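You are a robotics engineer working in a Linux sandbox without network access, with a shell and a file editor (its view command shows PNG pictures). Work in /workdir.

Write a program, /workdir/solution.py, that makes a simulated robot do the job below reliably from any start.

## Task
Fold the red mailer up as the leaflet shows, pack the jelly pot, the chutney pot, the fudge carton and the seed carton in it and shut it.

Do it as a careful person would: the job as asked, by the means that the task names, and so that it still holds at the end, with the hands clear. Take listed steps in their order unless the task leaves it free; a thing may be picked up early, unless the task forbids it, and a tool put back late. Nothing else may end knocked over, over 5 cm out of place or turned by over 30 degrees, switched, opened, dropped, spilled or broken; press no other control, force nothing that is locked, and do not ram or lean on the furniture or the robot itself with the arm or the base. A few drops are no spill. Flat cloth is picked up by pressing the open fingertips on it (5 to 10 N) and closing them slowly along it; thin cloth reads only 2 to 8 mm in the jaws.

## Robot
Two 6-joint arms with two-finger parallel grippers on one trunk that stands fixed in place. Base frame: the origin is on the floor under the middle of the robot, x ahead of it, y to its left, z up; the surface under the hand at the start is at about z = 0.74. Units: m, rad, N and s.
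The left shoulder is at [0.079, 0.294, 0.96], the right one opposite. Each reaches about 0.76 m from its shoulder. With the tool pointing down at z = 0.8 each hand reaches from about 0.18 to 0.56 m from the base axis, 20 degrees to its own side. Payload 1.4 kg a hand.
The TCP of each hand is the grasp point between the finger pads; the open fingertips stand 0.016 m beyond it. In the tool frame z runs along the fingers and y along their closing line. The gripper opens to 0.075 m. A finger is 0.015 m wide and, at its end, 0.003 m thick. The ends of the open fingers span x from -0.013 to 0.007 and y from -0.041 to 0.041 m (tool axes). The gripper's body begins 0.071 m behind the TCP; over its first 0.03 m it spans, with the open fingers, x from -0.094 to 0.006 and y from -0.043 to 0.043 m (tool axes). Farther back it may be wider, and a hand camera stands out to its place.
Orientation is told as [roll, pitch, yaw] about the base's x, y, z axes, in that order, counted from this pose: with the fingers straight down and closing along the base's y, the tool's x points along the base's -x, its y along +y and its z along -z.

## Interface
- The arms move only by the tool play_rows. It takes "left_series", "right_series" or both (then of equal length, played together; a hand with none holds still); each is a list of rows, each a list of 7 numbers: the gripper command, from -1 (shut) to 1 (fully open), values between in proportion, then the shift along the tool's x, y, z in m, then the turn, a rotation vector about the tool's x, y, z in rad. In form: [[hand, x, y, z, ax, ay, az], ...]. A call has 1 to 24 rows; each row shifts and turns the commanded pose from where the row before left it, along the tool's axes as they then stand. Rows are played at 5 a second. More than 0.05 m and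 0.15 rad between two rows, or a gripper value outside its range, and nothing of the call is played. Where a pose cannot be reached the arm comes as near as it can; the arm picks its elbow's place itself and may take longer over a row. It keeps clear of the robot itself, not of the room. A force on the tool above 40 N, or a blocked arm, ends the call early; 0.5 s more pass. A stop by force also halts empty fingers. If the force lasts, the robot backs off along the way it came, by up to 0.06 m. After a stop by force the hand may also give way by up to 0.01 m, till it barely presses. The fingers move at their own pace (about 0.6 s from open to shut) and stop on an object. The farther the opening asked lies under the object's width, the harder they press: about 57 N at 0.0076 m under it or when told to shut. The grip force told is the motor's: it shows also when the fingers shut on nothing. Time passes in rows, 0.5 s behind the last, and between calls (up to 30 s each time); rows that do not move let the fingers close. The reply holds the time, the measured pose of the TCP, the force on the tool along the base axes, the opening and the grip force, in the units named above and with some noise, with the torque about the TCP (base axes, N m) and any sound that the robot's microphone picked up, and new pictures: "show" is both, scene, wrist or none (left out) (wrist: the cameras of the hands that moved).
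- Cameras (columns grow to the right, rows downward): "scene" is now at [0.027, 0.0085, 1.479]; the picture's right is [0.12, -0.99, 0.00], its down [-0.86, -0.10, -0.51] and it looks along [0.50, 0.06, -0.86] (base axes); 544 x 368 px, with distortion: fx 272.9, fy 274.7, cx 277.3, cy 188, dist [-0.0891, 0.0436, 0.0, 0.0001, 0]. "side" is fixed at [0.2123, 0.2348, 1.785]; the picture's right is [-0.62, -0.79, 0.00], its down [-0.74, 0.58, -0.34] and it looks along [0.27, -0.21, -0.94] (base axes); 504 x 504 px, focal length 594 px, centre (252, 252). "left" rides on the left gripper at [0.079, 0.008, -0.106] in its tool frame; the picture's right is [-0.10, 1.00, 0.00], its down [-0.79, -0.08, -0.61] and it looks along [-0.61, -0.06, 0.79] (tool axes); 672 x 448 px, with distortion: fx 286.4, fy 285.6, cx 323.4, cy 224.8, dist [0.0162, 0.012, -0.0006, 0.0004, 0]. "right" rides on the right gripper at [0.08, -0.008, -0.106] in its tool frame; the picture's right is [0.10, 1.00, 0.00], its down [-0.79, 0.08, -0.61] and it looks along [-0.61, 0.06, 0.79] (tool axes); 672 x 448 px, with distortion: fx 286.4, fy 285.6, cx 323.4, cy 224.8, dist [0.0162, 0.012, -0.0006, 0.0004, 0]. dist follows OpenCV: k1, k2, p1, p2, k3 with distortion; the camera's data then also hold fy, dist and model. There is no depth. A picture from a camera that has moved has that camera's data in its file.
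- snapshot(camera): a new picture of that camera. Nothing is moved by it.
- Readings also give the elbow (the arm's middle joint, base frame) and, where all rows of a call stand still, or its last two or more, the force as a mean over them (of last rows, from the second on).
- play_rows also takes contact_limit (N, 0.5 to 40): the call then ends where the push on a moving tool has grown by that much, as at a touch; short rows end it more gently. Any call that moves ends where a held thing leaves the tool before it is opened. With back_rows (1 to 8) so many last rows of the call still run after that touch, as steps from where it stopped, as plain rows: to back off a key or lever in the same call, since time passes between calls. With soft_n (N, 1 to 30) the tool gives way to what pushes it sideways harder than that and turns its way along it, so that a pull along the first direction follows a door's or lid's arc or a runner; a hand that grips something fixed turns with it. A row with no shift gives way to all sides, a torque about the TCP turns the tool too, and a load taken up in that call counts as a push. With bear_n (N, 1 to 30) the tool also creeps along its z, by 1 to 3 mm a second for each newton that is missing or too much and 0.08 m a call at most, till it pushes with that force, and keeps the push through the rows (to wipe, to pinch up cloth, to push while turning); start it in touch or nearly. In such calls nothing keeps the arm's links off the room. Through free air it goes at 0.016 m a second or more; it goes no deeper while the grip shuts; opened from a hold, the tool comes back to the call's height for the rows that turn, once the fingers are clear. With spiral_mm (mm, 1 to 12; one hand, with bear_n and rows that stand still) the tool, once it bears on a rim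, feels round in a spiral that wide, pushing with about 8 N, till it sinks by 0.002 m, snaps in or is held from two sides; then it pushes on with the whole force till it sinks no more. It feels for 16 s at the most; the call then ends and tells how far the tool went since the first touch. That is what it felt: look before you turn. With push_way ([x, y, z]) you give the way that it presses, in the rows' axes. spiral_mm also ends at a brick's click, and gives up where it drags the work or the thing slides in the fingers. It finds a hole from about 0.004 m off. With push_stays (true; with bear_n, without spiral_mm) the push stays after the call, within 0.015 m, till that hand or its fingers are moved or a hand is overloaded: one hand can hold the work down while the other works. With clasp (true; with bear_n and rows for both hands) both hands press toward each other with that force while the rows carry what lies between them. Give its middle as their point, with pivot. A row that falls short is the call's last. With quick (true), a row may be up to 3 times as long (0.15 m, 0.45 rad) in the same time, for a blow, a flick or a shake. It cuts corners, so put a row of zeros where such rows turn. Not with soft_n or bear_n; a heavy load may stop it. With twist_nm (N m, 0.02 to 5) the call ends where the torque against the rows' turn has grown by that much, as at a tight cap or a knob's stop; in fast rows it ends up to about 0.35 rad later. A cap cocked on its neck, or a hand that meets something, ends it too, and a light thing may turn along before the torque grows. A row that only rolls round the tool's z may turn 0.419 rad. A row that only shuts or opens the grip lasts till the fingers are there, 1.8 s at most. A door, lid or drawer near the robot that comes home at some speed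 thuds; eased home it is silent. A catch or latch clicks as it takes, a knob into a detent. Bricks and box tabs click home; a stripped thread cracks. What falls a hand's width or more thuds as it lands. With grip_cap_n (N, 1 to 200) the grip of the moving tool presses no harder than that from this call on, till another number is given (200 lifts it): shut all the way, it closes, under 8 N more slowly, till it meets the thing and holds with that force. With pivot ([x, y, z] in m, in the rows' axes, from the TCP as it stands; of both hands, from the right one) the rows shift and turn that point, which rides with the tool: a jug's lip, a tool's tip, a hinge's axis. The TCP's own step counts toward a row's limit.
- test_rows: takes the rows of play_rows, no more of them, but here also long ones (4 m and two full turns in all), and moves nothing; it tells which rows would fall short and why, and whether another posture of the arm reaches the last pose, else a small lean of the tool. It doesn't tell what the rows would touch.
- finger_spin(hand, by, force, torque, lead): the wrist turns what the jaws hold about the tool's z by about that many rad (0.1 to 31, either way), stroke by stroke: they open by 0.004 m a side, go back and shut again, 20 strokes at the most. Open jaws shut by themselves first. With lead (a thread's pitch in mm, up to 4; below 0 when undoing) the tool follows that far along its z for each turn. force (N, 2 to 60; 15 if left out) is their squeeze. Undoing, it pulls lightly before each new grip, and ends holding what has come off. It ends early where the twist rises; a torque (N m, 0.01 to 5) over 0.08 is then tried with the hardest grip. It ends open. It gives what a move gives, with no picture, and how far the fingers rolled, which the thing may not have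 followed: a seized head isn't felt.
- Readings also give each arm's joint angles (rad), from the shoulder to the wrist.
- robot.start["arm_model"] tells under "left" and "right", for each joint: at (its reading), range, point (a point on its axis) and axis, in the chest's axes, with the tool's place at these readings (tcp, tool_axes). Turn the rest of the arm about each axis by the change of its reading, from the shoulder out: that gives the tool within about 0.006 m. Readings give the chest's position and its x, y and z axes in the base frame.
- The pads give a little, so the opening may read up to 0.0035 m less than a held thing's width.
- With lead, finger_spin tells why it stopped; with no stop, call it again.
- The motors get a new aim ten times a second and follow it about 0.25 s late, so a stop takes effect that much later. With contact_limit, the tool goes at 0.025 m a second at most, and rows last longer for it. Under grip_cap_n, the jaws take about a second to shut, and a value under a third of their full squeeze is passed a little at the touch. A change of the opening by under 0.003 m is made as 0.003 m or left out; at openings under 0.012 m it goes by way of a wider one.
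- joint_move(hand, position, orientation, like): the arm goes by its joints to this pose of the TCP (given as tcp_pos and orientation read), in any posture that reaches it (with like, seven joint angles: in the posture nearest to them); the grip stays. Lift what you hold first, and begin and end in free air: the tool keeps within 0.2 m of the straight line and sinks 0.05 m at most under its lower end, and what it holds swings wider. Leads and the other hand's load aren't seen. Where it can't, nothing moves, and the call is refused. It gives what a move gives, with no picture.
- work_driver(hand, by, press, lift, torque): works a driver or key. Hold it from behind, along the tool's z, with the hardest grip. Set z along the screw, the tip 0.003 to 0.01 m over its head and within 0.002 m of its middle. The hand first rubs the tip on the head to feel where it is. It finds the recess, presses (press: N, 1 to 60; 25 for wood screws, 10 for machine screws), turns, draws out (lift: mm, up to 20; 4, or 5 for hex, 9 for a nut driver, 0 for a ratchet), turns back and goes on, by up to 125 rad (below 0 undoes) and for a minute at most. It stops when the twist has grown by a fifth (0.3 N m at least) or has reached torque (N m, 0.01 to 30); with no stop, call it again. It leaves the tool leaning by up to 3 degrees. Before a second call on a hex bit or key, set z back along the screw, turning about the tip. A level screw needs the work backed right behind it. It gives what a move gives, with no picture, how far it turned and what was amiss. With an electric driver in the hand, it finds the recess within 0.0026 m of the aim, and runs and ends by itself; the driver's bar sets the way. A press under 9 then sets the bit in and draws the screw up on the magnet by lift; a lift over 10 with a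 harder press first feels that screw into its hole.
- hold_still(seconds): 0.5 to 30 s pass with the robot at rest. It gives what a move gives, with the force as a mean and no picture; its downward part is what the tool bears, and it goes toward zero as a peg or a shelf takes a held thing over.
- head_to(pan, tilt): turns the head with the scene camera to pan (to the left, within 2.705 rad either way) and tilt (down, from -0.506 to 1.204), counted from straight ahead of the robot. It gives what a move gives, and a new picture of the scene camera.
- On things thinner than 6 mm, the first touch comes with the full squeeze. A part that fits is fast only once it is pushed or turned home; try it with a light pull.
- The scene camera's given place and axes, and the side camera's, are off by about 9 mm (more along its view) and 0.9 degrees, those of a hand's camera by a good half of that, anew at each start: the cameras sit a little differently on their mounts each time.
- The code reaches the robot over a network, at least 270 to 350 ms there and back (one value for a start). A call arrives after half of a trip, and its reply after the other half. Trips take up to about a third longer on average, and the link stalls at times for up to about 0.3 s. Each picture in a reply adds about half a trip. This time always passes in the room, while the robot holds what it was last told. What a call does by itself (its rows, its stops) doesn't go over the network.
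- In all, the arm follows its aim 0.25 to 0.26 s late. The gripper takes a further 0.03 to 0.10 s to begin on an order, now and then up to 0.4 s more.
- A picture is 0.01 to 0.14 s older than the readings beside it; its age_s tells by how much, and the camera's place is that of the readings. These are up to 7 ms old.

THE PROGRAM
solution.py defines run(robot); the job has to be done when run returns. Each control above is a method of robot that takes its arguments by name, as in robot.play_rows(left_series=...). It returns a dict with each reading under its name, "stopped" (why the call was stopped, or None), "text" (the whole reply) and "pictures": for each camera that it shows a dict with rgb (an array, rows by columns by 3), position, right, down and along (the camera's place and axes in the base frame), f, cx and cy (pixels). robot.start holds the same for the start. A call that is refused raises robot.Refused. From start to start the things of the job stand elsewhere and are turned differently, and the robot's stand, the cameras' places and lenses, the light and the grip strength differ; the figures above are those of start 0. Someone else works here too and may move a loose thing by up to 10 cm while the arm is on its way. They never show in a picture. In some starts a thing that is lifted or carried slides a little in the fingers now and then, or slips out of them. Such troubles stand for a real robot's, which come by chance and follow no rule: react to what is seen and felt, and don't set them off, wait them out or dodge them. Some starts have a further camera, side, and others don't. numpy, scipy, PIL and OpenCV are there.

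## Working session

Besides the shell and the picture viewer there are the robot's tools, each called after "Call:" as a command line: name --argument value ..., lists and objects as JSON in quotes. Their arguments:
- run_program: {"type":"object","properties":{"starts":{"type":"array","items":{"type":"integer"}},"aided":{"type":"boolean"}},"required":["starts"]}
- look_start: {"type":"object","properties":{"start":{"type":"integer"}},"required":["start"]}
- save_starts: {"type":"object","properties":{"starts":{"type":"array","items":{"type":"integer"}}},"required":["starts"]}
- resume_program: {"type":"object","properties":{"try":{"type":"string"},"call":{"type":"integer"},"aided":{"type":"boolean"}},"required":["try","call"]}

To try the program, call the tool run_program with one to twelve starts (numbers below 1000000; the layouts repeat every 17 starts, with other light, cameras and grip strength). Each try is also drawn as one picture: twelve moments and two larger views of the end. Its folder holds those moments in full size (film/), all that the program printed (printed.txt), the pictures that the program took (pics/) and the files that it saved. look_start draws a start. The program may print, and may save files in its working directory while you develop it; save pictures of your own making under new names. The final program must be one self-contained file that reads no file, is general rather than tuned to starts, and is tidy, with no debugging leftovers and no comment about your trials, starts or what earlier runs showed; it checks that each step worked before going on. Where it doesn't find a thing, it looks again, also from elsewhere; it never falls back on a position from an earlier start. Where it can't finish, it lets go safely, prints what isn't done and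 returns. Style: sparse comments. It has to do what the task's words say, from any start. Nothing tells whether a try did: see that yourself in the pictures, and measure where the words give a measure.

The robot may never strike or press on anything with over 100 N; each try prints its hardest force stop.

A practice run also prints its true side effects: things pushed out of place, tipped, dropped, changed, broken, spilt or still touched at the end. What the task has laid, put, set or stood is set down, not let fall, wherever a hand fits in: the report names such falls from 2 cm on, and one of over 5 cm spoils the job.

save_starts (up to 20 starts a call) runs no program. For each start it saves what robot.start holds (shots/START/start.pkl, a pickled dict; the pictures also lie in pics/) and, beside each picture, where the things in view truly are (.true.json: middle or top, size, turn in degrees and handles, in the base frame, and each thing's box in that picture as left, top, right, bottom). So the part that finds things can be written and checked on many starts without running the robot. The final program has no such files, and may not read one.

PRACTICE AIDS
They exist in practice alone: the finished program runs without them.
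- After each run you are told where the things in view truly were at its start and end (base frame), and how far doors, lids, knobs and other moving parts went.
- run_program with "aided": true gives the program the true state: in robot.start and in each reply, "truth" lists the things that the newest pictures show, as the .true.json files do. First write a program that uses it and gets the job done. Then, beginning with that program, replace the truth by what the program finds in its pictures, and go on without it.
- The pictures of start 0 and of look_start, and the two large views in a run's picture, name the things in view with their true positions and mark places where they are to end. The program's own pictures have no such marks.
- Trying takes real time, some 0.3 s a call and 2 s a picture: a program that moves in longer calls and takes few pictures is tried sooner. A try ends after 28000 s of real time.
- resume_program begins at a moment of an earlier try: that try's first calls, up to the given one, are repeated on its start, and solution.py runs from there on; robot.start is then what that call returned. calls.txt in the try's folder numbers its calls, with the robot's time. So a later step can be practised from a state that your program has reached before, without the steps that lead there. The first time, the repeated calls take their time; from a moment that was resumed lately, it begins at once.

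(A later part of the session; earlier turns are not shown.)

```bash
cd /workdir && cat src/fold.py src/walls.py
```

```text
def behind(out, hinge, r, angle, off=0.):
    """A point at r from a hinge of the base, off behind a wall that stands at this angle."""
    return out * (hinge + r * cd(angle) + off * sd(angle)) + UP * (CARD / 2 + r * sd(angle) - off * cd(angle))


class Folding(Dragging):
    """Raises the front and back walls while the blank lies crosswise."""

    def crosswise(self):
        """The hand at the front wall, the hand at the lid, and the way to the robot in the mailer's frame."""
        return ('right', 'left', -U) if cd(self.box.yaw) > 0 else ('left', 'right', U)

    def pad(self, out, side, tip, tilt, gap=.07, forward=0, finger=1):
        """The open hand with its outer (1) or inner (-1) fingertip at tip."""
        along = leaning(out, tilt) * cd(forward) - side * sd(forward)
        return (*self.pose(tip + finger * (UP * sd(tilt) - out * cd(tilt)) * gap / 2, along, side), gap)

    def pushing(self, hand, pose, tip, force):
        """The command for a pose in which the hand pushes at tip with that force, both in the mailer's frame."""
        return (*loaded(hand, *pose[:2], self.box.world(tip), self.box.R @ force), *pose[2:])

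    def finger(self, hand, tip, along, camera, force=0 * U):
        return self.pushing(hand, (*self.pose(tip, along, camera), 0), tip, force)

    def hold(self, hand, tip, along, camera, force=17, high=.04):
        a = self.arms
        self.approach(hand, lambda: self.finger(hand, tip + UP * high, along, camera))
        a.move(hand, self.pose(tip + UP * (high - .025), along, camera))
        a.settle(hand)
        a.move(hand, self.pose(tip, along, camera), self.finger(hand, tip, along, camera, -UP * force), step=.01)
        say(self, 'hold', [hand])  #D

    def release(self, hand, by=.05):
        a = self.arms
        a.move(hand, a.raised(hand, .004), a.raised(hand, by), step=.02)

    def on_panel(self, name, point, **angles):
        """Where a point of the flat blank is with hinges at these angles, and its panel's turn."""
        R, shift = frames({**self.box.ang, **angles})[name]
        return R @ np.asarray(point, float) + shift, R

    def at_flap(self, hand, name, at, angle, along, camera):
        """The shut hand behind the point `at` of a flap that stands at this angle."""
        return self.finger(hand, self.on_panel(name, (*at, -.0035), **{name: angle})[0], along, camera)

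    def bend(self, hand, name, at, force, stages, seconds):
        """Folds a flap through stages (angle, fingers, camera), pushing harder where the hand falls behind,
        lets the crease take a set, and backs off as the flap springs back."""
        a, m, extra = self.arms, self.box, np.zeros(3)
        for angle, *turn in stages + stages[-1:]:
            tip, R = self.on_panel(name, (*at, -.0035), **{name: angle})
            bent = np.clip((angle - m.ang[name]) / (12 + m.ang[name] / 2), 0, 1)
            a.move(hand, self.finger(hand, tip, *turn, R[:, 2] * force * bent + extra), step=.012)
            say(self, f'{name} {angle} {np.round(tip * 1e3)}', [hand])  #D
            extra += .8 * a.lacking(hand, m.world(tip)) @ m.R * (bent > 0)
            extra *= min(1, (force + 1.5) / (np.linalg.norm(extra) + 1e-9))
        self.wait(seconds)
        a.move(hand, *[self.at_flap(hand, name, at, *stage) for stage in stages[::-1] if stage[0] > stages[-1][0] / 2 - 22], step=.02)

    def prise(self):
        """Lifts the lid by friction on its far edge till its creases keep it off the table. True if it held."""
        a, (_, hand, near) = self.arms, self.crosswise()

        def at(beyond, angle, up, along=0., down=0.):
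            tip = behind(V, .059, .2255 + beyond, angle, CARD / 2) + UP * up
            return self.pushing(hand, self.pad(V, near, tip, 11 - 1.2 * angle), tip, -along * (V * cd(angle) + UP * sd(angle)) - down * UP)

        self.travel(hand, at(.012, 0, .04))
        a.move(hand, at(.012, 0, .012))
        a.settle(hand)
        a.move(hand, *[at(.012, 0, 0, down=3)] * 2, step=.006)
        floor = self.box.local(a.point(hand))[2] - .035 * sd(11)
        a.move(hand, at(-.012, 0, floor, down=3.2), at(-.005, 0, floor, along=6, down=3.2), step=.006)
        say(self, 'push', [hand])  #D
        a.move(hand, *[at(-.005, x, 0, along=6) for x in np.linspace(0, 32, 9)], step=.012)
        say(self, 'up', [hand])  #D
        self.wait(3)
        held = a.push(hand) @ self.box.R @ V < -2.5
        a.move(hand, at(.025, 32, 0), step=.02)
        self.look(lid=6 if held else 1)
        say(self, 'prised', [hand])  #D
        return held

    def raise_lid(self):
        a, (f, b, near) = self.arms, self.crosswise()
        self.hold(f, vec(0, -.025, CARD), leaning(-V, 47), near)
        self.look()
        self.attempt(self.prise, 'the lid does not come off the table', 6)
        self.travel(b, self.pad(V, near, V * .31 + UP * .04, 48))
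        a.move(b, self.pad(V, near, V * .303 + UP * .012, 48))
        a.settle(b)
        a.move(b, *[self.pad(V, near, vec(0, v, .004), 48) for v in (.303, .25)], step=.008)
        say(self, 'under', [b])  #D
        arc = [self.pad(V, near, behind(V, .059, .19, x, .003), min(48, 98 - .8 * x)) for x in range(10, 91, 10)]
        a.move(b, *arc, step=.025)
        self.wait(4)
        say(self, 'raised', [b])  #D
        a.move(b, *arc[:3:-1], self.pad(V, near, behind(V, .059, .26, 45), 45), step=.025)
        self.release(f, .03)
        self.look(back=33, lid=10)
        say(self, 'out', [b])  #D

    def see_saw(self):
        """Tips the blank by its lid to get a finger under the front wall."""
        a, (f, b, near) = self.arms, self.crosswise()

        def on_lid(angle):
            return self.finger(b, behind(V, .059, .15, angle, -.005), leaning(V, 25) - .2 * near, near)

        def low(v, z):
            return self.finger(f, near * .022 + vec(0, v, z), leaning(-V, 55), near)

        self.travel(f, low(-.15, .03))
        a.move(f, low(-.15, .012))
        self.travel(b, on_lid(self.box.ang['back'] + 40))
        a.move(b, *[on_lid(x) for x in (60, 45, 30, 15)], step=.015)
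        say(self, 'tipped')  #D
        a.move(f, low(-.085, .008), step=.015)
        a.move(b, *[on_lid(x) for x in (30, 50, 75)], step=.015)
        self.look(base=15)

    def front_wall(self):
        a, (f, b, near) = self.arms, self.crosswise()
        turn, u = (leaning(-V, 55), near), .022 * near[0]
        if self.box.ang['front'] < 30:
            self.see_saw()
        else:
            self.travel(f, self.at_flap(f, 'front', (u, -.14), 20, *turn))
        self.hold(b, vec(u, .003, CARD), leaning(V, 25) - .15 * near, near, high=.06)
        self.look(base=0, front=max(30, self.box.ang['front']))
        a.move(f, self.at_flap(f, 'front', (u, -.103), 18, *turn), step=.012)
        self.bend(f, 'front', (u, -.103), 5.3, [(x, *turn) for x in (35, 52, 69, 86, 103, 123, 145)], 15)
        a.move(f, self.at_flap(f, 'front', (u, -.15), 40, *turn))
        self.release(b, .09)
        self.look(front=84)
        say(self, 'front')  #D

    def back_wall(self):
        a, (f, b, near) = self.arms, self.crosswise()

        def stages(*angles):
            return [(x, leaning(V, np.clip(125 - .8 * x, 15, 55)), near) for x in angles]

        def under(r, angle):
            return self.at_flap(b, 'back', (0, .059 + r), *stages(angle)[0])

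        def block(v, z, force=0):
            return self.finger(f, near * .022 + vec(0, v, z), leaning(-V, 55), near, -UP * force)

        if self.box.ang['back'] < 43:
            self.travel(b, under(.25, 22))
            a.move(b, under(.13, 30))
            self.look(base=0)
            self.hold(f, vec(0, .01, CARD), leaning(-V, 25) - .15 * near, near, high=.06)
            self.look(base=0)
            self.bend(b, 'back', (0, .149), 2.4, stages(45, 62, 78, 92, 104), 3)
            self.release(f, .08)
            self.look(back=50)
        else:
            self.travel(b, under(.11, self.box.ang['back'] - 20))
        self.travel(f, block(-.095, .02))
        a.move(f, block(-.066, .01))
        a.settle(f)
        a.move(f, block(-.066, .002), block(-.066, .002, 6), step=.008)
        say(self, 'block')  #D
        self.bend(b, 'back', (0, .117), 3.8, stages(55, 72, 89, 106, 126, 148), 20)
        a.play({b: [under(.11, 50)], f: [block(-.07, .012), block(-.12, .04)]})
        self.look(back=84, lid=8)
        say(self, 'back')  #D

    def end_walls(self):
        self.until(lambda: self.box.ang['back'] > 26, self.raise_lid, 'the lid does not stay up')
        self.until(lambda: self.box.ang['front'] > 75, self.front_wall, 'the front wall does not stay up')
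        self.until(lambda: self.box.ang['back'] > 77, self.back_wall, 'the back wall does not stay up')


def side_of(hand):
    """With the lid away from the robot: the sign of u on this hand's side, and that side's letter."""
    return (-1, 'L') if hand == 'left' else (1, 'R')


def slant(s, lean, forward):
    """Fingers that come from the mailer's side s and from its front, by these angles."""
    return -s * U * np.tan(np.radians(lean)) + V * np.tan(np.radians(forward)) - UP


class Walls(Folding):
    """Turns the ears in and rolls the side walls over them, with the lid away from the robot."""

    def pinch(self, hand, tip, along, camera, force=6, gap=.045):
        self.approach(hand, lambda: (*self.pose(tip + UP * .05, along, camera), gap))
        a, at = self.arms, self.pose(tip, along, camera)
        a.move(hand, self.pose(tip + UP * .045, along, camera))
        a.settle(hand)
        a.move(hand, at, step=.02)
        a.move(hand, *[(*at, g) for g in (.012, .012, 0, 0, 0)], self.finger(hand, tip, along, camera, -UP * force))
        say(self, 'pinch', [hand])  #D

    def unpinch(self, hand, gap=.04, by=.055):
        a = self.arms
        at = a.pose(hand)
        a.move(hand, at, *[(*at, gap)] * 3, a.raised(hand, by), step=.02)

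    def hold_front(self, hand):
        s, _ = side_of(hand)
        if self.packed:
            self.pinch(hand, vec(s * .048, -.0605, .04), slant(s, 45, 0), s * U, 7, .03)
        else:
            self.pinch(hand, vec(s * .055, -.0605, .027), slant(s, 33, 0), s * U)
        self.look(front=89)

    def turn(self):
        """Takes the mailer by its front wall and turns its lid away from the robot."""
        a, hand = self.arms, 'left' if cd(self.box.yaw) > 0 else 'right'
        s, _ = side_of(hand)
        tip, turn, way = vec(0, -.061, .027), (slant(s, 18, 0), s * U), []
        self.aside()
        self.pinch(hand, tip, *turn, force=0)
        m = self.box
        for f in np.linspace(0, 1, 9):
            self.box = m.moved(*(vec(.41, 0) - m.o[:2]) * f ** 3, f * wrap(-90 - m.yaw, 180))
            way.append(self.pose(tip + UP * .002, *turn))
        a.move(hand, *way, self.pose(tip, *turn), turn=.08)
        say(self, 'turned', [hand])  #D
        self.unpinch(hand)
        self.aside()
        self.look(front=86, back=78)

    def ear(self, hand, wall, camera, stages, seconds):
        a, (s, letter), t = self.arms, side_of(hand), 1 if wall == 'back' else -1
        name = wall[0] + 'ear' + letter
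        stages = [(angle, slant(s, lean, forward), camera) for angle, lean, forward in stages if angle > self.box.ang[name] - 50]

        def beside(stage, r, z):
            return self.at_flap(hand, name, (s * (.1 + r), t * (.059 + z)), *stage)

        self.travel(hand, beside(stages[0], .08, .05))
        a.move(hand, beside(stages[0], .075, .025), beside(stages[0], .035, .025))
        a.settle(hand)
        self.bend(hand, name, (s * .135, t * .084), 1.7, stages[1:], seconds)
        last = next(stage for stage in stages if stage[0] > stages[-1][0] / 2 - 22)
        a.move(hand, beside(last, .06, .035), beside(last, .085, .065), step=.02)
        self.look(**{name: .57 * stages[-1][0]})
        say(self, 'off', [hand])  #D

    def ears(self, hand):
        s, letter = side_of(hand)

        def back():
            if self.box.ang['bear' + letter] < 38:
                self.ear(hand, 'back', -V, ((-25, 48, 0), (5, 48, 0), (30, 48, 10), (60, 48, 25), (80, 48, 40), (95, 48, 45)), 2)
            else:
                self.ear(hand, 'back', s * U, ((20, 45, 35), (45, 40, 32), (70, 35, 28), (90, 30, 28), (112, 25, 28), (133, 20, 28), (152, 20, 28)), 5)

        def front():
            self.ear(hand, 'front', s * U, ((-25, 30, 15), (0, 30, 15), (22, 30, 12), (45, 30, 8), (68, 28, 5), (90, 25, 3), (112, 22, 0), (133, 20, 0), (152, 20, 0)), 5)

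        self.until(lambda: self.box.ang['bear' + letter] > 76, back, 'a back ear does not stay in', 4)
        self.until(lambda: self.box.ang['fear' + letter] > 76, front, 'a front ear does not stay in')

    def right_back_wall(self, hand):
        """Pushes the back wall upright from behind."""
        a, (s, _) = self.arms, side_of(hand)

        def at(u, v, z=.09):
            return self.finger(hand, vec(s * u, v, z), slant(s, 48, 0), -V)

        self.travel(hand, at(.1, .115))
        a.move(hand, at(.1, .035), step=.012)
        say(self, 'righted')  #D
        self.wait(1)
        a.move(hand, at(.1, .1), step=.008)
        self.look(back=84)

    def tipped(self, pose, out, angle):
        """A holding hand's pose with the mailer's side `out` raised by that angle."""
        m = self.box
        turn, pivot = rotv(m.R @ np.cross(out, UP) * np.radians(angle)), m.world(-out * .16)
        return pivot + turn @ (pose[0] - pivot) + UP * .004, turn @ pose[1]

    def inner_finger(self, hand, tip, tilt, gap, force=0 * U, forward=28):
        return self.pushing(hand, self.pad(side_of(hand)[0] * U, -V, tip, tilt, gap, forward, -1), tip, force)

    def raise_side(self, hand):
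        """Stands a side flap up. The holding hand tips the mailer a little, so that a finger gets under the flap."""
        a, holder, (s, letter) = self.arms, OTHER[hand], side_of(hand)
        out = s * U

        def low(u, z=.008):
            return self.inner_finger(hand, out * u + UP * z, 48, 0, forward=10)

        self.travel(hand, low(.25, .04))
        a.move(hand, low(.245))
        a.settle(hand)
        down, level = a.aim[holder], a.pose(holder)
        a.move(holder, level, *[self.tipped(level, out, 4.5)] * 2, step=.01)
        say(self, 'tipped')  #D
        a.move(hand, low(.205), step=.012)
        a.move(holder, level, down, step=.01)
        say(self, 'down')  #D
        self.look(**{'outer' + letter: 7})
        a.move(hand, *[self.inner_finger(hand, behind(out, .103, .1, x, .005), 48 - x / 20, x / 90 * .04,
                                         1.3 * (UP * cd(x) - out * sd(x)), 10 + x / 5) for x in range(15, 91, 15)], step=.012)
        self.look(**{'outer' + letter: 84, 'top' + letter: 8, 'inner' + letter: 7})
        say(self, 'upright', [hand])  #D

    def raise_side_again(self, hand):
        """Stands up a side wall that has sprung open."""
        s, letter = side_of(hand)

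        def at(angle, r=.05):
            return self.pad(s * U, -V, behind(s * U, .103, r, angle, .003), min(55, 69 - .45 * angle), OPEN, 10 + angle / 5)

        start = self.box.ang['outer' + letter] - 8
        self.travel(hand, at(start, .1))
        self.arms.move(hand, *[at(x) for x in np.linspace(start, 88, 5)], step=.012)

    def roll_side(self, hand):
        """Rolls the inner wall over with one finger and squeezes it against the outer wall."""
        a, (s, letter) = self.arms, side_of(hand)
        out, bent = s * U, self.box.ang['top' + letter] + self.box.ang['inner' + letter]

        def rolled(bend, tilt, gap, push):
            tip = (out * (.103 - .0068 * sd(bend / 2) - .038 * sd(bend) + .003 * cd(bend))
                   + UP * (.0597 + .0068 * cd(bend / 2) + .038 * cd(bend) + .003 * sd(bend)))
            return self.inner_finger(hand, tip, tilt, gap, -push * (UP * sd(bend) + out * max(0, cd(bend))))

        def astride(z, tilt, gap, down=0):
            tip = out * .1045 + UP * z
            return self.pushing(hand, self.pad(out, -V, tip, tilt, gap, 28), tip, -UP * down)

        a.move(hand, *[rolled(*x) for x in ((22, 42, .055, 3), (45, 40, .06, 3), (68, 35, .06, 3), (90, 30, .058, 3),
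                                            (112, 18, .049, 4), (135, 6, .04, 6)) if x[0] > bent - 25], step=.008)
        say(self, 'rolled', [hand])  #D
        a.move(hand, astride(.026, 0, .032, 7), *[astride(.017, 0, .028, 7)] * 2, step=.006)
        say(self, 'deep', [hand])  #D
        z = max(.012, self.box.local(a.point(hand))[2])
        for tilt, gap in ((0, .028), (4, .022), (9, .016), (9, .011), (4, 0), (0, 0)) if z < .03 else ():
            a.move(hand, *[astride(z, tilt, gap)] * 2)
            say(self, f'{tilt} {gap}', [hand])  #D
        self.unpinch(hand, .03, .065)
        names = [panel + letter for panel in ('outer', 'top', 'inner')]
        self.look(dict(zip(names, (44, 29, 68))), **dict(zip(names, (90, 75, 105))))
        say(self, 'let go', [hand])  #D

    def seat(self, hand):
        """Presses the tabs home with the back of a finger on the wall's top."""
        s, _ = side_of(hand)
        self.hold(hand, vec(s * .083, 0, .0625), slant(s, 55, 0), -V, force=19)
        self.wait(1)
        say(self, 'seated', [hand])  #D
        self.release(hand, .03)

    def side_wall(self, hand):
        a, (_, letter) = self.arms, side_of(hand)
        clicks = a.clicks

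        def roll():
            self.right_back_wall(hand)
            (self.raise_side if self.box.ang['outer' + letter] < 22 else self.raise_side_again)(hand)
            self.roll_side(hand)

        def locked():
            return self.box.ang['outer' + letter] > 72 and self.box.ang['inner' + letter] > 60

        self.until(locked, roll, 'a side wall does not lock')
        for _ in range(3):
            if a.clicks == clicks:
                self.seat(hand)
        self.look(**{'top' + letter: 88, 'inner' + letter: 92})
        say(self, 'side', [hand])  #D

    def hold_side(self, hand):
        self.pinch(hand, vec(side_of(hand)[0] * .0995, -.01, .032), slant(0, 0, 28), -V, force=8)
        self.look()
```

```bash
cd /workdir && cat src/pack.py src/lid.py src/debug.py && cat lg tmp/st.py tmp/looks.py tmp/tr.py tmp/hist.py dev.py
```

```text
class Packing(Walls):
    def lean_lid(self, hand):
        """Leans the lid back, out of the hands' way."""
        a, (s, _) = self.arms, side_of(hand)

        def at(angle, r=.09):
            return self.finger(hand, vec(s * .04, .0575 + r * sd(angle), .06 + r * cd(angle)), slant(s, 20, 62), -V)

        self.travel(hand, at(-40, .11))
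        a.move(hand, *[at(x) for x in (-20, 0, 20, 42)], step=.02)
        self.wait(2)
        say(self, 'leant', [hand])  #D
        a.move(hand, at(20), at(-10), at(-40, .11), step=.025)
        self.look(lid=-15)

    def pack(self, name):
        slot, tilt = SLOTS_IN_TRAY[name]
        self.find_goods(name)
        ways = self.grips(name, (tilt, tilt + 5, tilt - 5))
        if not ways:
            if not self.park(name):
                raise Trouble(f'the {name} cannot be gripped where it is')
            return
        hand, heading, tilt, size = ways[0]
        if self.take(name, hand, heading, tilt, size):
            if self.carry(name, hand, tilt, size, self.box.world((*slot, CARD)), self.box.yaw + 90, .075):
                self.packed.append(name)
                self.look()
        self.aside(hand)

    def pack_all(self):
        self.lean_lid('right')
        self.aside()
        self.look()
        for name in SLOTS_IN_TRAY:
            self.until(lambda: name in self.packed, lambda: self.pack(name), f'the {name} is not packed', 5)


def coming(s, azimuth, tilt):
    """Fingers and camera of a hand that comes from the mailer's side s (azimuth 0) or from its front (90)."""
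    out = s * U * cd(azimuth) - V * sd(azimuth)
    return leaning(out, tilt), out


class Closing(Packing):
    def tuck_grip(self, hand, lid=0, tuck=0, out=0., down=0):
        s, _ = side_of(hand)
        along = vec(-s * sd(38), -cd(38), 0)
        tip, R = self.on_panel('tuck', vec(s * .028, .256, CARD / 2) - along * out, lid=lid, tuck=tuck)
        return self.pushing(hand, self.pose(tip, R @ along, s * U), tip, vec(0, sd(lid) * .8, -1) * down)

    def hold_tuck(self, hand):
        """Takes the lid by its tuck flap and holds it upright."""
        a, lid, tuck = self.arms, self.box.ang['lid'], self.box.ang['tuck']
        self.travel(hand, (*self.tuck_grip(hand, lid, tuck, .06), .05))
        a.settle(hand)
        at = self.tuck_grip(hand, lid, tuck)
        a.move(hand, at, *[(*at, gap) for gap in (.012, .012, 0, 0, 0)], self.tuck_grip(hand, down=5), step=.02)
        self.look(lid=0, tuck=0)
        say(self, 'tuck held', [hand])  #D

    def let_tuck_go(self, hand, tuck=0):
        a = self.arms
        at = a.pose(hand)
        a.move(hand, at, *[(*at, .04)] * 3, self.tuck_grip(hand, 0, tuck, .07), step=.02)

    def wing(self, hand):
        a, (s, letter) = self.arms, side_of(hand)
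        name = 'wing' + letter
        stages = [(angle, *coming(s, azimuth, 50)) for angle, azimuth in
                  ((-30, -14), (0, -14), (25, -9), (50, 4), (75, 20), (100, 37), (125, 52), (152, 66)) if angle > self.box.ang[name] - 55]

        def beside(stage, r):
            return self.at_flap(hand, name, (s * (.092 + r), .183), *stage)

        self.travel(hand, beside(stages[0], .08))
        a.move(hand, beside(stages[0], .037))
        a.settle(hand)
        self.bend(hand, name, (s * .129, .183), 3.2, stages[1:], 5)
        a.move(hand, beside((55, *coming(s, 8, 50)), .05), beside((50, *coming(s, 5, 50)), .1), step=.02)
        self.look(**{name: 92})
        say(self, 'off', [hand])  #D

    def turn_tuck(self, hand):
        """Turns the held tuck flap over; the lid leans back to add to what the wrist can turn."""
        a = self.arms
        for lid, tuck in ((0, 30), (-8, 65), (-22, 97), (-35, 112), (-45, 124)):
            a.move(hand, self.tuck_grip(hand, lid, tuck, down=2))
            say(self, f'turn {lid} {tuck}', [hand])  #D
        self.wait(6)
        a.move(hand, *[self.tuck_grip(hand, lid, tuck, down=1) for lid, tuck in ((-30, 105), (-10, 84), (3, 74))])
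        say(self, 'back', [hand])  #D
        self.let_tuck_go(hand, 72)
        self.look(lid=0, tuck=68)
        say(self, 'let go', [hand])  #D

    def fork(self, hand, lid, tuck, inward=0., closing=0., wider=0., up=0., r=.035):
        """The open hand with its front fingertip on the tuck flap and its rear one on the lid."""
        s, pitch = side_of(hand)[0], .55 * max(lid, 0)
        tip = self.on_panel('tuck', (s * .02, .232 + r, -.001), tuck=tuck, lid=lid)[0] + UP * up
        gap = (r * sd(tuck) + .003) / cd(lid - pitch) + wider
        pose = self.pose(tip + rx(pitch) @ V * gap / 2, rx(pitch) @ slant(s, 35, 0), s * U)
        return self.pushing(hand, (*pose, gap), tip, rx(lid) @ (-inward * UP - closing * V))

    def on_lid(self, hand, z, force=0., u=.05):
        s, _ = side_of(hand)
        return self.finger(hand, vec(s * u, -.02, z), *coming(s, 15, 45), -UP * force)

    def shut(self, hand):
        a, other, lid, tuck = self.arms, OTHER[hand], self.box.ang['lid'], self.box.ang['tuck']
        self.travel(other, self.on_lid(other, .13, u=.17))
        self.travel(hand, self.fork(hand, lid, tuck, up=.04, r=.04, wider=.016))
        a.move(hand, self.fork(hand, lid, tuck, up=.012, r=.04, wider=.016))
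        a.settle(hand)
        a.move(hand, self.fork(hand, lid, tuck, r=.04, wider=.016), step=.01)
        for x in ((0, 85, 2.5, 0, .016), (0, 100, 4.5, 0, .016), (0, 112, 6.5, 0, .016), (0, 112, 6.5), (15, 112, 5, 1), (32, 112, 4, 1.5),
                  (48, 112, 3, 2), (60, 112, 2.5, 2), (70, 110, 2, 2.2), (78, 103, 2, 2.5)):
            a.move(hand, *[self.fork(hand, *x)] * 2, step=.01)
            say(self, f'fork {x}', [hand])  #D
        a.move(other, self.on_lid(other, .115), self.on_lid(other, .08, 3), step=.015)
        say(self, 'over')  #D
        p, R = a.pose(hand)
        a.move(hand, (p - R[:, 2] * .01, R), (p - R[:, 2] * .08, R), step=.012)
        say(self, 'out')  #D
        for z, f in ((.07, 4), (.061, 5), (.061, 10)):
            a.move(other, *[self.on_lid(other, z, f)] * 2, step=.01)
            say(self, f'press {f}', [other])  #D
        self.wait(4)
        a.move(other, self.on_lid(other, .065), self.on_lid(other, .13), step=.015)
        self.look(lid=90, tuck=90)
        say(self, 'off', [other])  #D


import time, pickle, os, traceback
np.set_printoptions(precision=3, suppress=True, linewidth=200)
STD = ('t:', 'left_', 'right_', 'chest', 'head', 'left joints', 'right joints', 'stops so far')
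TRUE_NAME = {'front': 'front wall', 'back': 'back wall', 'lid': 'lid', 'tuck': 'tuck flap'}
for _n, _s in (('R', 'right'), ('L', 'left')):
    for _a, _b in (('fear', 'front ear'), ('bear', 'back ear'), ('outer', 'outer wall'), ('top', 'wall top'), ('inner', 'inner wall'), ('wing', 'lid wing')):
        TRUE_NAME[_a + _n] = _s + ' ' + _b
_print, LOG = print, []


def print(*a, show=False):
    """Details go to log.txt; only headlines to the reply."""
    with open('log.txt', 'a') as f: _print(*a, file=f)
    if show: _print(*a)


def _plain(v):
    if isinstance(v, (Mailer, Table)): return (type(v).__name__, v.__dict__)
    return v


class Spy:
    """Wraps the robot: logs replies and keeps the truth."""
    def __init__(s, robot):
        s._r = robot; s.start = robot.start; s.Refused = robot.Refused; s.T = {}; s.n = 0; s.t = 0; s.job = None; s.told = {}; s.gauge = (np.eye(3), np.zeros(3), 0); s.fresh = set(); s.wrong = []
        s.note(robot.start, 'start')
    def note(s, r, name):
        for t in r.get('truth') or []: s.T[t['name']] = t; s.fresh.add(t['name'])
        s.t = r.get('t', s.t)
        r = dict(r); r['text'] = r.get('text', '')[:400] if r.get('stopped') else ''; r.pop('arm_model', None)
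        with open('log.pkl', 'ab') as f: pickle.dump(dict(n=s.n, call=name, r=r), f)
        if s.job: s.keep()
    def keep(s, **more):
        a = s.job.arms; keep = {k: _plain(v) for k, v in s.job.__dict__.items() if k not in ('robot', 'arms')}
        with open('state.pkl', 'ab') as f: pickle.dump(dict(t=s.t, n=s.n, arms=(a.aim, a.sent, a.lead, a.gap), T=s.T, job=keep, off=OFF, gauge=s.gauge, **more), f)
    def __getattr__(s, name):
        f = getattr(s._r, name)
        def g(**kw):
            r = f(**kw); s.n += 1; s.note(r, name)
            if name in ('play_rows', 'hold_still'):
                extra = [l[:150] for l in r['text'].split('\n') if l and not l.startswith(STD)]
                if extra: print(f'  >>#{s.n}', extra)
            return r
        return g
    def ang(s):
        return {k: s.T['red mailer ' + v]['now'] for k, v in TRUE_NAME.items() if 'red mailer ' + v in s.T}
    def true(s, p): return s.gauge[0] @ np.asarray(p, float) + s.gauge[1]
    def mailer(s):
        t = s.T['red mailer']; yaw = t['yaw'] + s.gauge[2]; tilt = t['tilt'] if t['tilt'] > 6 else 0
        o = s.true(vec(*t['centre'][:2], TABLE)) - rz(yaw) @ V * .059 * (1 - cd(tilt))
        return Mailer(o, yaw, {**s.ang(), 'base': tilt})
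    def set_gauge(s, m):
        if 'red mailer' in s.T:
            t = s.T['red mailer']; d = wrap(m.yaw - t['yaw'], 180); s.gauge = (rz(d), m.o - rz(d) @ vec(*t['centre'][:2], TABLE), d)
    def angles(s):
        new = {k: a for k, a in s.ang().items() if abs(a - s.told.get(k, 0)) > 1.4}; s.told.update(new)
        return ' '.join(f"{k}={a:.0f}" for k, a in new.items())


def say(job, tag='', hands=SIDE, at=TIP, show=False):
    s, a, m = job.robot, job.arms, job.box
    o = f'#{s.n} {tag} '
    for h in hands:
        o += f"{h[0]}{np.round(m.local(a.point(h, at)) * 1e3).astype(int)} F{np.round(m.R.T @ a.push(h), 1)} g{a.opening(h) * 1e3:.0f} "
    if 'red mailer' in s.T:
        t = s.T['red mailer']
        o += f"| M{np.round(m.local(s.true(t['centre'])) * 1e3).astype(int)} y{wrap(t['yaw'] + s.gauge[2] - m.yaw, 180):.0f} t{t['tilt']} | {s.angles()}"
    print(o, show=show)


def begin(cls, robot, run=None):
    """With run: takes up the state that that try had at the resumed moment."""
    j = cls(Spy(robot)); j.robot.job = j
    if run:
        ds = []
        with open(f'/workdir/runs/{run}/state.pkl', 'rb') as f:
            while f.peek(1): ds.append(pickle.load(f))
        d = [d for d in ds if 'mark' in d and abs(d['t'] - robot.start['t']) < .06][-1]
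        j.arms.aim, j.arms.sent, j.arms.lead, j.arms.gap = d['arms']; j.robot.T = {**d['T'], **j.robot.T}; j.robot.gauge = d['gauge']; j.robot.n = d['n']; j.resumed = d['mark']
        for c in OFF: OFF[c][:] = d['off'][c]
        for k, v in d['job'].items():
            if isinstance(v, tuple) and v and isinstance(v[0], str) and v[0] in ('Mailer', 'Table'):
                o = object.__new__(globals()[v[0]]); o.__dict__.update(v[1]); v = o
            if k != 'resumed': setattr(j, k, v)
        j.robot.angles()
    return j


def stages(j, steps, upto=None):
    """Runs (name, function) steps, from the resumed one on; marks a moment to resume at before each."""
    names = [n for n, _ in steps]; t0 = time.time(); heads = []
    try:
        for name, f in steps[names.index(j.resumed) if getattr(j, 'resumed', None) else 0:]:
            j.wait(.5); j.robot.keep(mark=name); heads.append(f'{name}@{j.robot.n}'); print('==', heads[-1])
            f()
            if name == upto: break
    except Exception as e:
        print(traceback.format_exc()); heads.append(f'FAILED #{j.robot.n} {e!r}')
    print(' '.join(heads), f'| wrong {j.robot.wrong} t {j.robot.t:.0f} real {time.time() - t0:.0f}', ' '.join(f'{k}={a:.0f}' for k, a in j.robot.ang().items() if abs(a) > 2), show=True)


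class Truthful:
    """Runs the tracker, logs its errors and, with FALLBACK, replaces what is badly wrong by the truth."""
    def look(s, *others, **free):
        prior = s.box; r = s.robot; r.fresh = set()
        super().look(*others, **free)
        if 'red mailer' not in r.T:
            r.keep(look=free, others=others, truth=_plain(s.box), prior=_plain(prior), fresh=set()); return
        T, m = r.mailer(), s.box
        fresh = {k for k, v in TRUE_NAME.items() if 'red mailer ' + v in r.fresh} | {'base'}
        r.keep(look=free, others=others, truth=_plain(T), prior=_plain(prior), fresh=fresh)
        d, y = T.local(m.o) * 1e3, wrap(m.yaw - T.yaw, 180)
        bad = {k: m.ang[k] - T.ang[k] for k in fresh if abs(m.ang[k] - T.ang[k]) > 5}
        wrong = [k for k, e in bad.items() if abs(e) > 16]; lost = np.abs(d).max() > 7 or abs(y) > 4
        print(f"  look#{r.n} d[{d[0]:.0f} {d[1]:.0f}] y{y:.1f} hit {m.hits.sum() / max(1, m.tried.sum()):.2f}", ' '.join(f'{k}={T.ang[k]:.0f}{e:+.0f}' for k, e in bad.items()), 'WRONG' * bool(wrong or lost))
        if FALLBACK and (wrong or lost):
            r.wrong.append(r.n)
            s.box = Mailer(*((T.o, T.yaw) if lost else (m.o, m.yaw)), {**m.ang, **{k: T.ang[k] for k in (fresh if lost else bad)}})
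FALLBACK = True
#!/bin/bash
# lg run from to : compact log
sed -n "/== $2/,/== ${3:-zzzz}/p" runs/$1/log.txt | cut -c1-210 | sed 's/  */ /g; s/\[ /[/g; s/\. / /g; s/\.\]/]/g; s/ y-\?0 t0//; s/M\[-\?[01] -\?[01] [012]\] |//'
import os
os.environ['SRC']='kin model track scene motion plan job goods drag fold walls pack lid'
exec(open('/workdir/dev.py').read())
def say(*a,**k): pass
def unplain(v):
    if isinstance(v, tuple) and v and isinstance(v[0], str) and v[0] in ('Mailer', 'Table'):
        o = object.__new__(globals()[v[0]]); o.__dict__.update(v[1]); return o
    return v
_logs={}
def job_at(run,n,cls=None):
    if run not in _logs: _logs[run]=load(run)
    e=[e for e in _logs[run] if e['n']==n][-1]; d=e['state']
    for c in OFF: OFF[c][:]=d['off'][c]
    j=(cls or LAST)(types.SimpleNamespace(start=e['r']))
    j.arms.aim,j.arms.sent,j.arms.lead,j.arms.gap=d['arms']
    for k,v in d['job'].items(): setattr(j,k,unplain(v))
    j.T=d['T']
    return j
LAST=[globals()[n] for n in ('Folding','Walls','Packing','Closing') if n in globals()][-1]
exec(open('/workdir/tmp/st.py').read())
def looks(run):
    """Each recorded look: n, expectation, prior box, truth, views."""
    L=_logs.setdefault(run,load(run)); out=[]
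    for d in unpickle(f'/workdir/runs/{run}/state.pkl'):
        if 'look' in d:
            for c in OFF: OFF[c][:]=d['off'][c]
            es=[]
            for e in reversed([e for e in L if e['n']<=d['n']]):
                if e['call']!='snapshot': break
                es.append(e)
                if 'scene' in e['r']['pictures']: break
            out.append(types.SimpleNamespace(n=d['n'],free=d['look'],others=d.get('others',()),fresh=d.get('fresh'),prior=unplain(d.get('prior') or d['job']['box']),truth=unplain(d['truth']),es=es[::-1],off=d['off'],job=d['job']))
    return out
def views(l):
    for c in OFF: OFF[c][:]=l.off[c]
    return [v for e in l.es for v in views_of(e)]
if __name__=="__main__":
    LL=looks(sys.argv[1]); ims=[]
    for l in LL:
        if str(l.n) in sys.argv[2:]:
            V_=views(l)
            for v in V_:
                im=draw(v,l.truth,2 if v.name=='scene' else 1)
                if v.name=='scene':
                    c=(v.project(l.truth.o[None]+UP*.04)[0]*2).astype(int); im=cv2.resize(im[max(0,c[1]-130):c[1]+110,c[0]-180:c[0]+180],(540,360))
                else: im=cv2.resize(im,(540,360),interpolation=cv2.INTER_AREA)
                ims.append(im)
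            ims+=[np.zeros((360,540,3),np.uint8)]*(3-len(V_))
    if ims: tile(ims,3)
__name__='x'
exec(open('/workdir/tmp/looks.py').read())
def fresh(l):
    return {AB[t['name'][11:]] for e in l.es for t in e['r'].get('truth') or [] if 'now' in t}
def evaluate(run,only=None,verbose=True):
    last=None
    for l in looks(run):
        if only and l.n not in only: continue
        V_=views(l); prior=l.prior
        if last: prior=Mailer(prior.o+last[0].o-last[1].o,prior.yaw+last[0].yaw-last[1].yaw,{k:a+last[0].ang[k]-last[1].ang[k] for k,a in prior.ang.items()})
        t=time.time(); m=track(prior,V_,l.free); t=time.time()-t; T=l.truth; fr=fresh(l)|{'base'}
        d=T.local(m.o)*1e3; bad={k:m.ang[k]-T.ang[k] for k in NAMES if abs(m.ang[k]-T.ang[k])>(2.5 if k in fr else 12)}
        print(l.n,f'{len(V_)}v {t:.1f}s d[{d[0]:.0f} {d[1]:.0f}] y{wrap(m.yaw-T.yaw,180):.1f} hit {m.hits.sum()/m.tried.sum():.2f}',' '.join(f'{k}:{a:.0f}' for k,a in l.free.items()),'|',' '.join(f"{k}={T.ang[k]:.0f}{'' if k in fr else '?'}{e:+.0f}" for k,e in bad.items()))
        last=None if only else (m,T)
    return m,V_
if len(sys.argv)>1:
    only=[int(a) for a in sys.argv[2:]]
    m,V_=evaluate(sys.argv[1],only)
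    if only: tile([draw(v,m,2 if v.name=='scene' else 1)[100:548,200:872] if v.name=='scene' else draw(v,m) for v in V_],2)
# hist.py RUN name... : fresh true angles over time
exec(open('/workdir/dev.py').read())
L=unpickle(f'/workdir/runs/{sys.argv[1]}/log.pkl'); 
if isinstance(L[0],list): L=L[0]
names=[a for a in sys.argv[2:] if not a.isdigit()]; rng=[int(a) for a in sys.argv[2:] if a.isdigit()] or [0,9999]
for name in names:
    last=None; out=[]
    for e in L:
        for t in e['r'].get('truth') or []:
            if 'now' in t and AB[t['name'][11:]]==name and (last is None or abs(t['now']-last)>.35) and rng[0]<=e['n']<=rng[1]:
                last=t['now']; out.append(f"{e['n']}@{e['r'].get('t',0):.0f}:{last:.1f}")
    print(name,' '.join(out))
import pickle, sys, time, types, os
for _f in os.environ.get('SRC','kin model track scene motion plan').split():
    exec(open(f'/workdir/src/{_f}.py').read())
np.set_printoptions(precision=2,suppress=True,linewidth=200)
def unpickle(f):
    out=[]
    with open(f,'rb') as f:
        while f.peek(1): out.append(pickle.load(f))
    return out
def load(run):
    out=unpickle(f'/workdir/runs/{run}/log.pkl'); now={}
    st={d['n']:d for d in unpickle(f'/workdir/runs/{run}/state.pkl')} if os.path.exists(f'/workdir/runs/{run}/state.pkl') else {}
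    for e in out:
        now={**now,**e['r']}
        for k in ('pictures','truth','heard'): now[k]=e['r'].get(k)
        e['r']=now; e['state']=st.get(e['n'])
    return out
def arms_of(e):
    a=Arms(types.SimpleNamespace(start=e['r']))
    if e.get('state'): a.lead=e['state']['arms'][2]
    return a
def views_of(e):
    a=arms_of(e); out=[View(c,p,a) for c,p in (e['r'].get('pictures') or {}).items()]
    for v in out: v.n=e['n']
    return out
AB={'front wall':'front','back wall':'back','lid':'lid','tuck flap':'tuck'}
for a,n in(('right','R'),('left','L')):
    AB.update({f'{a} front ear':'fear'+n,f'{a} back ear':'bear'+n,f'{a} outer wall':'outer'+n,f'{a} wall top':'top'+n,f'{a} inner wall':'inner'+n,f'{a} lid wing':'wing'+n})
def truth(T,old=None):
    ang=dict(old.ang) if old else {}; m=old
    for t in T or []:
        if t['name']=='red mailer': m=Mailer(vec(*t['centre'][:2],.74),t['yaw'])
        elif 'now' in t: ang[AB[t['name'][11:]]]=t['now']
    return Mailer(m.o,m.yaw,ang)
def reset():
    for o in OFF.values(): o[:]=0
def draw(v,m,sc=1):
    im=cv2.resize(v.rgb,None,fx=sc,fy=sc,interpolation=cv2.INTER_CUBIC)
    F=frames(m.ang); eye=m.local(v.p)
    for c in cv2.findContours(v.blind.astype(np.uint8),cv2.RETR_LIST,cv2.CHAIN_APPROX_NONE)[0]: cv2.polylines(im,[(c*sc).astype(np.int32)],True,(0,120,255),1)
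    for p in visible_edges(v,m,ALL)[2]:
        if np.abs(p).max()<2000: cv2.circle(im,tuple(((p+.5)*sc).astype(int)),1,(255,255,0),-1)
    if getattr(v,'edges',None) and 'miss' in v.edges:
        for p,r in zip(v.edges['px'],v.edges['miss']): cv2.circle(im,tuple(((p+.5)*sc).astype(int)),1,(0,255,0) if abs(r)<1.5 else (255,0,255),-1)
    return im
def tile(ims,cols,out='/workdir/tmp/a.png'):
    h=max(i.shape[0] for i in ims);w=max(i.shape[1] for i in ims)
    W=np.zeros((h*((len(ims)+cols-1)//cols),w*cols,3),np.uint8)
    for k,i in enumerate(ims): W[k//cols*h:k//cols*h+i.shape[0],k%cols*w:k%cols*w+i.shape[1]]=i
    cv2.imwrite(out,W[...,::-1])
```

```bash
cd /workdir && for s in 2 3 9 12 14; do echo "-- $s"; tail -1 runs/062_start$s/printed.txt | cut -c1-400; python3 tmp/hist.py 062_start$s back front 170 470 | cut -c1-900; done
```

```text
-- 2
cal@1 room@58 drag@108 ends@121 turn@238 earsR@257 earsL@316 sideL@377 FAILED #447 Trouble('a side wall does not lock') | wrong [410] t 802 real 1220 front=88 back=83 lid=8 fearR=97 bearR=86 fearL=90 bearL=88 outerL=67 topL=30 innerL=75
back 170@300:32.4 172@305:31.7 193@351:32.2 208@369:42.7 209@371:53.8 210@372:66.9 211@373:83.0 212@374:95.2 215@382:49.1 225@396:49.6 226@397:62.4 227@398:79.9 228@400:96.2 229@401:117.6 230@402:135.8 231@403:137.2 232@424:138.4 233@427:81.7 249@462:79.0 250@468:76.5 252@471:76.1 264@496:75.1 273@510:80.2 286@530:79.3 287@531:74.5 288@532:72.7 289@533:71.2 349@631:73.8 350@632:72.3 351@633:70.5 381@688:81.8 389@698:80.3 400@714:80.9 438@791:83.2
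front 170@300:0.1 172@305:32.9 176@310:19.2 177@311:27.8 178@312:43.3 179@314:58.1 180@315:75.9 181@316:97.1 182@317:115.9 183@318:135.5 184@319:136.8 185@335:137.7 186@337:81.9 249@462:89.9 250@468:88.9 252@471:81.9 264@496:89.4 270@506:91.9 271@507:92.3 272@509:89.6 315@576:82.1 325@594:89.7 331@605:92.1 333@607:89.8 389@698:85.5 391@702:90.0 412@737:90.9 414@742:90.1 427@770:91.0 429@774:90.6 436@788:90.1 444@802:87.9
-- 3
cal@1 room@58 drag@132 ends@149 turn@266 earsR@285 earsL@343 sideL@404 FAILED #438 Trouble('the left hand finds no free way') | wrong [192, 438] t 810 real 1243 front=90 back=82 lid=8 fearR=100 bearR=86 fearL=90 bearL=86 outerL=74 topL=42 innerL=66
back 170@0:-0.0 177@330:71.1 179@338:34.8 187@353:33.7 188@354:33.3 198@368:32.6 221@421:33.0 236@439:43.0 237@440:53.8 238@442:68.7 239@443:82.8 240@444:96.1 243@452:49.6 254@469:64.9 255@470:85.3 256@471:99.7 257@473:120.3 258@474:136.1 259@475:137.8 260@496:139.6 261@499:82.6 277@535:79.7 278@540:78.5 292@570:77.3 301@584:83.0 302@585:80.2 314@605:79.7 315@607:76.2 316@608:73.5 317@609:71.8 377@712:76.1 378@713:73.6 379@714:71.5 409@770:82.8 417@781:81.1 429@799:82.1
front 170@0:0.2 200@373:29.5 204@378:16.6 205@380:28.2 206@381:47.5 207@382:61.6 208@383:77.9 209@385:98.6 210@386:116.2 211@387:135.7 212@388:136.6 213@404:137.4 214@406:81.7 277@535:89.6 278@540:88.9 279@542:89.6 280@544:81.7 292@570:90.1 299@582:92.8 300@583:92.4 301@584:90.3 342@653:81.9 352@672:89.8 360@685:91.7 362@688:90.1 417@781:85.7 419@784:90.6 435@810:89.9
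-- 9
cal@1 room@58 drag@92 ends@111 turn@227 earsR@244 earsL@306 sideL@368 sideR@473 FAILED #582 Trouble('a side wall does not lock') | wrong [155, 450, 460, 476, 482] t 1034 real 1554 front=80 back=83 lid=10 fearR=86 bearR=82 fearL=80 bearL=72 topL=21 innerL=70 wingL=17
back 170@304:31.2 197@360:41.1 198@361:50.7 199@363:67.5 200@364:83.4 201@365:96.3 204@373:49.4 215@389:62.2 216@390:81.5 217@392:97.6 218@393:119.9 219@394:136.3 220@396:137.5 221@416:139.4 222@419:82.6 223@421:82.1 236@452:79.0 237@458:78.2 252@488:76.9 263@505:80.6 264@506:79.2 275@524:78.7 277@527:75.4 278@528:73.0 279@530:71.3 339@630:74.8 340@631:72.2 341@632:70.4 373@690:82.7 381@700:80.9 383@704:80.2 407@746:82.8 415@756:81.5 417@760:80.7 426@772:82.3 428@776:82.7
front 170@304:98.4 171@305:117.2 172@306:136.1 173@307:137.2 174@323:138.2 175@325:82.2 236@452:89.6 237@458:88.3 239@462:82.2 252@488:90.0 260@501:92.2 261@502:91.1 262@504:90.1 305@574:82.4 315@592:89.4 322@604:92.0 324@607:89.6 381@700:85.6 383@704:89.3 397@723:88.6 415@756:86.1 417@760:89.0 432@781:88.4 442@798:89.0 443@799:89.6 446@807:92.3 451@811:89.7 464@833:89.3 470@844:82.6
-- 12
cal@1 room@58 drag@92 ends@115 turn@228 earsR@247 earsL@307 sideL@367 FAILED #438 Trouble('the left hand finds no free way') | wrong [157, 234, 401, 430, 438] t 838 real 1282 front=89 back=84 lid=8 fearR=99 bearR=87 outerR=8 fearL=90 bearL=88 outerL=76 topL=-7 innerL=126
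back 170@312:32.2 186@354:31.8 200@376:43.3 201@378:52.3 202@379:68.7 203@380:82.1 204@382:94.4 205@383:94.8 207@389:49.1 215@403:49.8 216@404:66.5 217@406:83.8 218@407:97.9 219@409:119.1 220@410:136.5 221@411:138.0 222@432:139.4 223@435:82.5 239@472:79.3 240@478:75.9 241@479:75.5 254@507:74.7 263@522:81.5 264@523:80.3 277@544:78.4 278@545:75.1 279@546:73.0 280@548:71.2 340@650:74.8 341@651:72.5 342@652:70.9 372@708:82.8 380@719:81.1 384@0:80.4 402@763:81.7 414@788:83.7
front 170@312:29.9 171@314:46.3 172@315:59.2 173@316:77.3 174@318:97.4 175@319:118.8 176@320:135.6 177@321:137.2 178@337:138.0 179@339:82.1 239@472:90.7 240@478:89.4 242@482:82.1 254@507:89.7 261@520:91.8 262@521:90.7 263@522:89.8 306@592:82.3 317@613:89.7 324@625:92.0 325@626:91.6 326@628:89.7 380@719:85.6 382@722:89.4 404@768:91.3 406@773:89.3 420@798:86.6 424@812:87.2 425@814:91.9 427@819:89.9 432@829:89.5 434@835:89.1
-- 14
cal@1 room@58 drag@110 ends@128 turn@244 earsR@263 earsL@326 sideL@387 FAILED #465 Trouble('the mailer does not stay in its place') | wrong [171, 420, 452, 457, 461, 465] t 817 real 1255 front=86 back=80 lid=8 fearR=98 bearR=88 outerR=14 fearL=98 bearL=87 outerL=24 topL=25 innerL=155
back 170@0:33.4 176@302:32.8 179@308:32.2 200@354:31.6 215@372:44.9 216@374:49.7 217@375:64.6 218@376:77.5 219@378:91.8 222@385:46.9 223@387:46.5 231@398:50.1 232@399:61.5 233@400:80.0 234@402:95.8 235@403:114.5 236@404:135.4 237@405:136.7 238@426:138.2 239@429:81.4 255@464:79.0 256@470:77.0 257@471:76.5 271@499:75.3 282@514:79.6 283@516:78.9 295@534:77.1 296@536:73.7 297@537:72.3 298@538:70.6 360@637:75.2 361@638:72.8 362@639:70.7 392@692:81.8 398@700:80.3
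front 170@0:0.1 179@308:29.9 183@313:16.9 184@314:23.4 185@315:38.2 186@317:54.8 187@318:69.0 188@319:95.8 189@320:116.0 190@321:136.4 191@322:138.3 192@338:139.2 193@340:82.8 215@372:82.3 255@464:90.1 256@470:89.1 258@473:82.9 271@499:90.2 279@511:91.7 280@512:92.3 281@514:90.3 325@582:83.0 335@600:89.1 343@612:91.5 345@615:89.2 398@700:85.9 400@703:89.7 412@720:90.1 417@727:87.4 421@736:87.9 422@738:91.1 424@742:90.6 429@751:90.2 430@754:89.7 433@761:89.0 439@775:92.0 441@780:90.2 448@794:89.7 453@806:87.0 454@807:86.2
```

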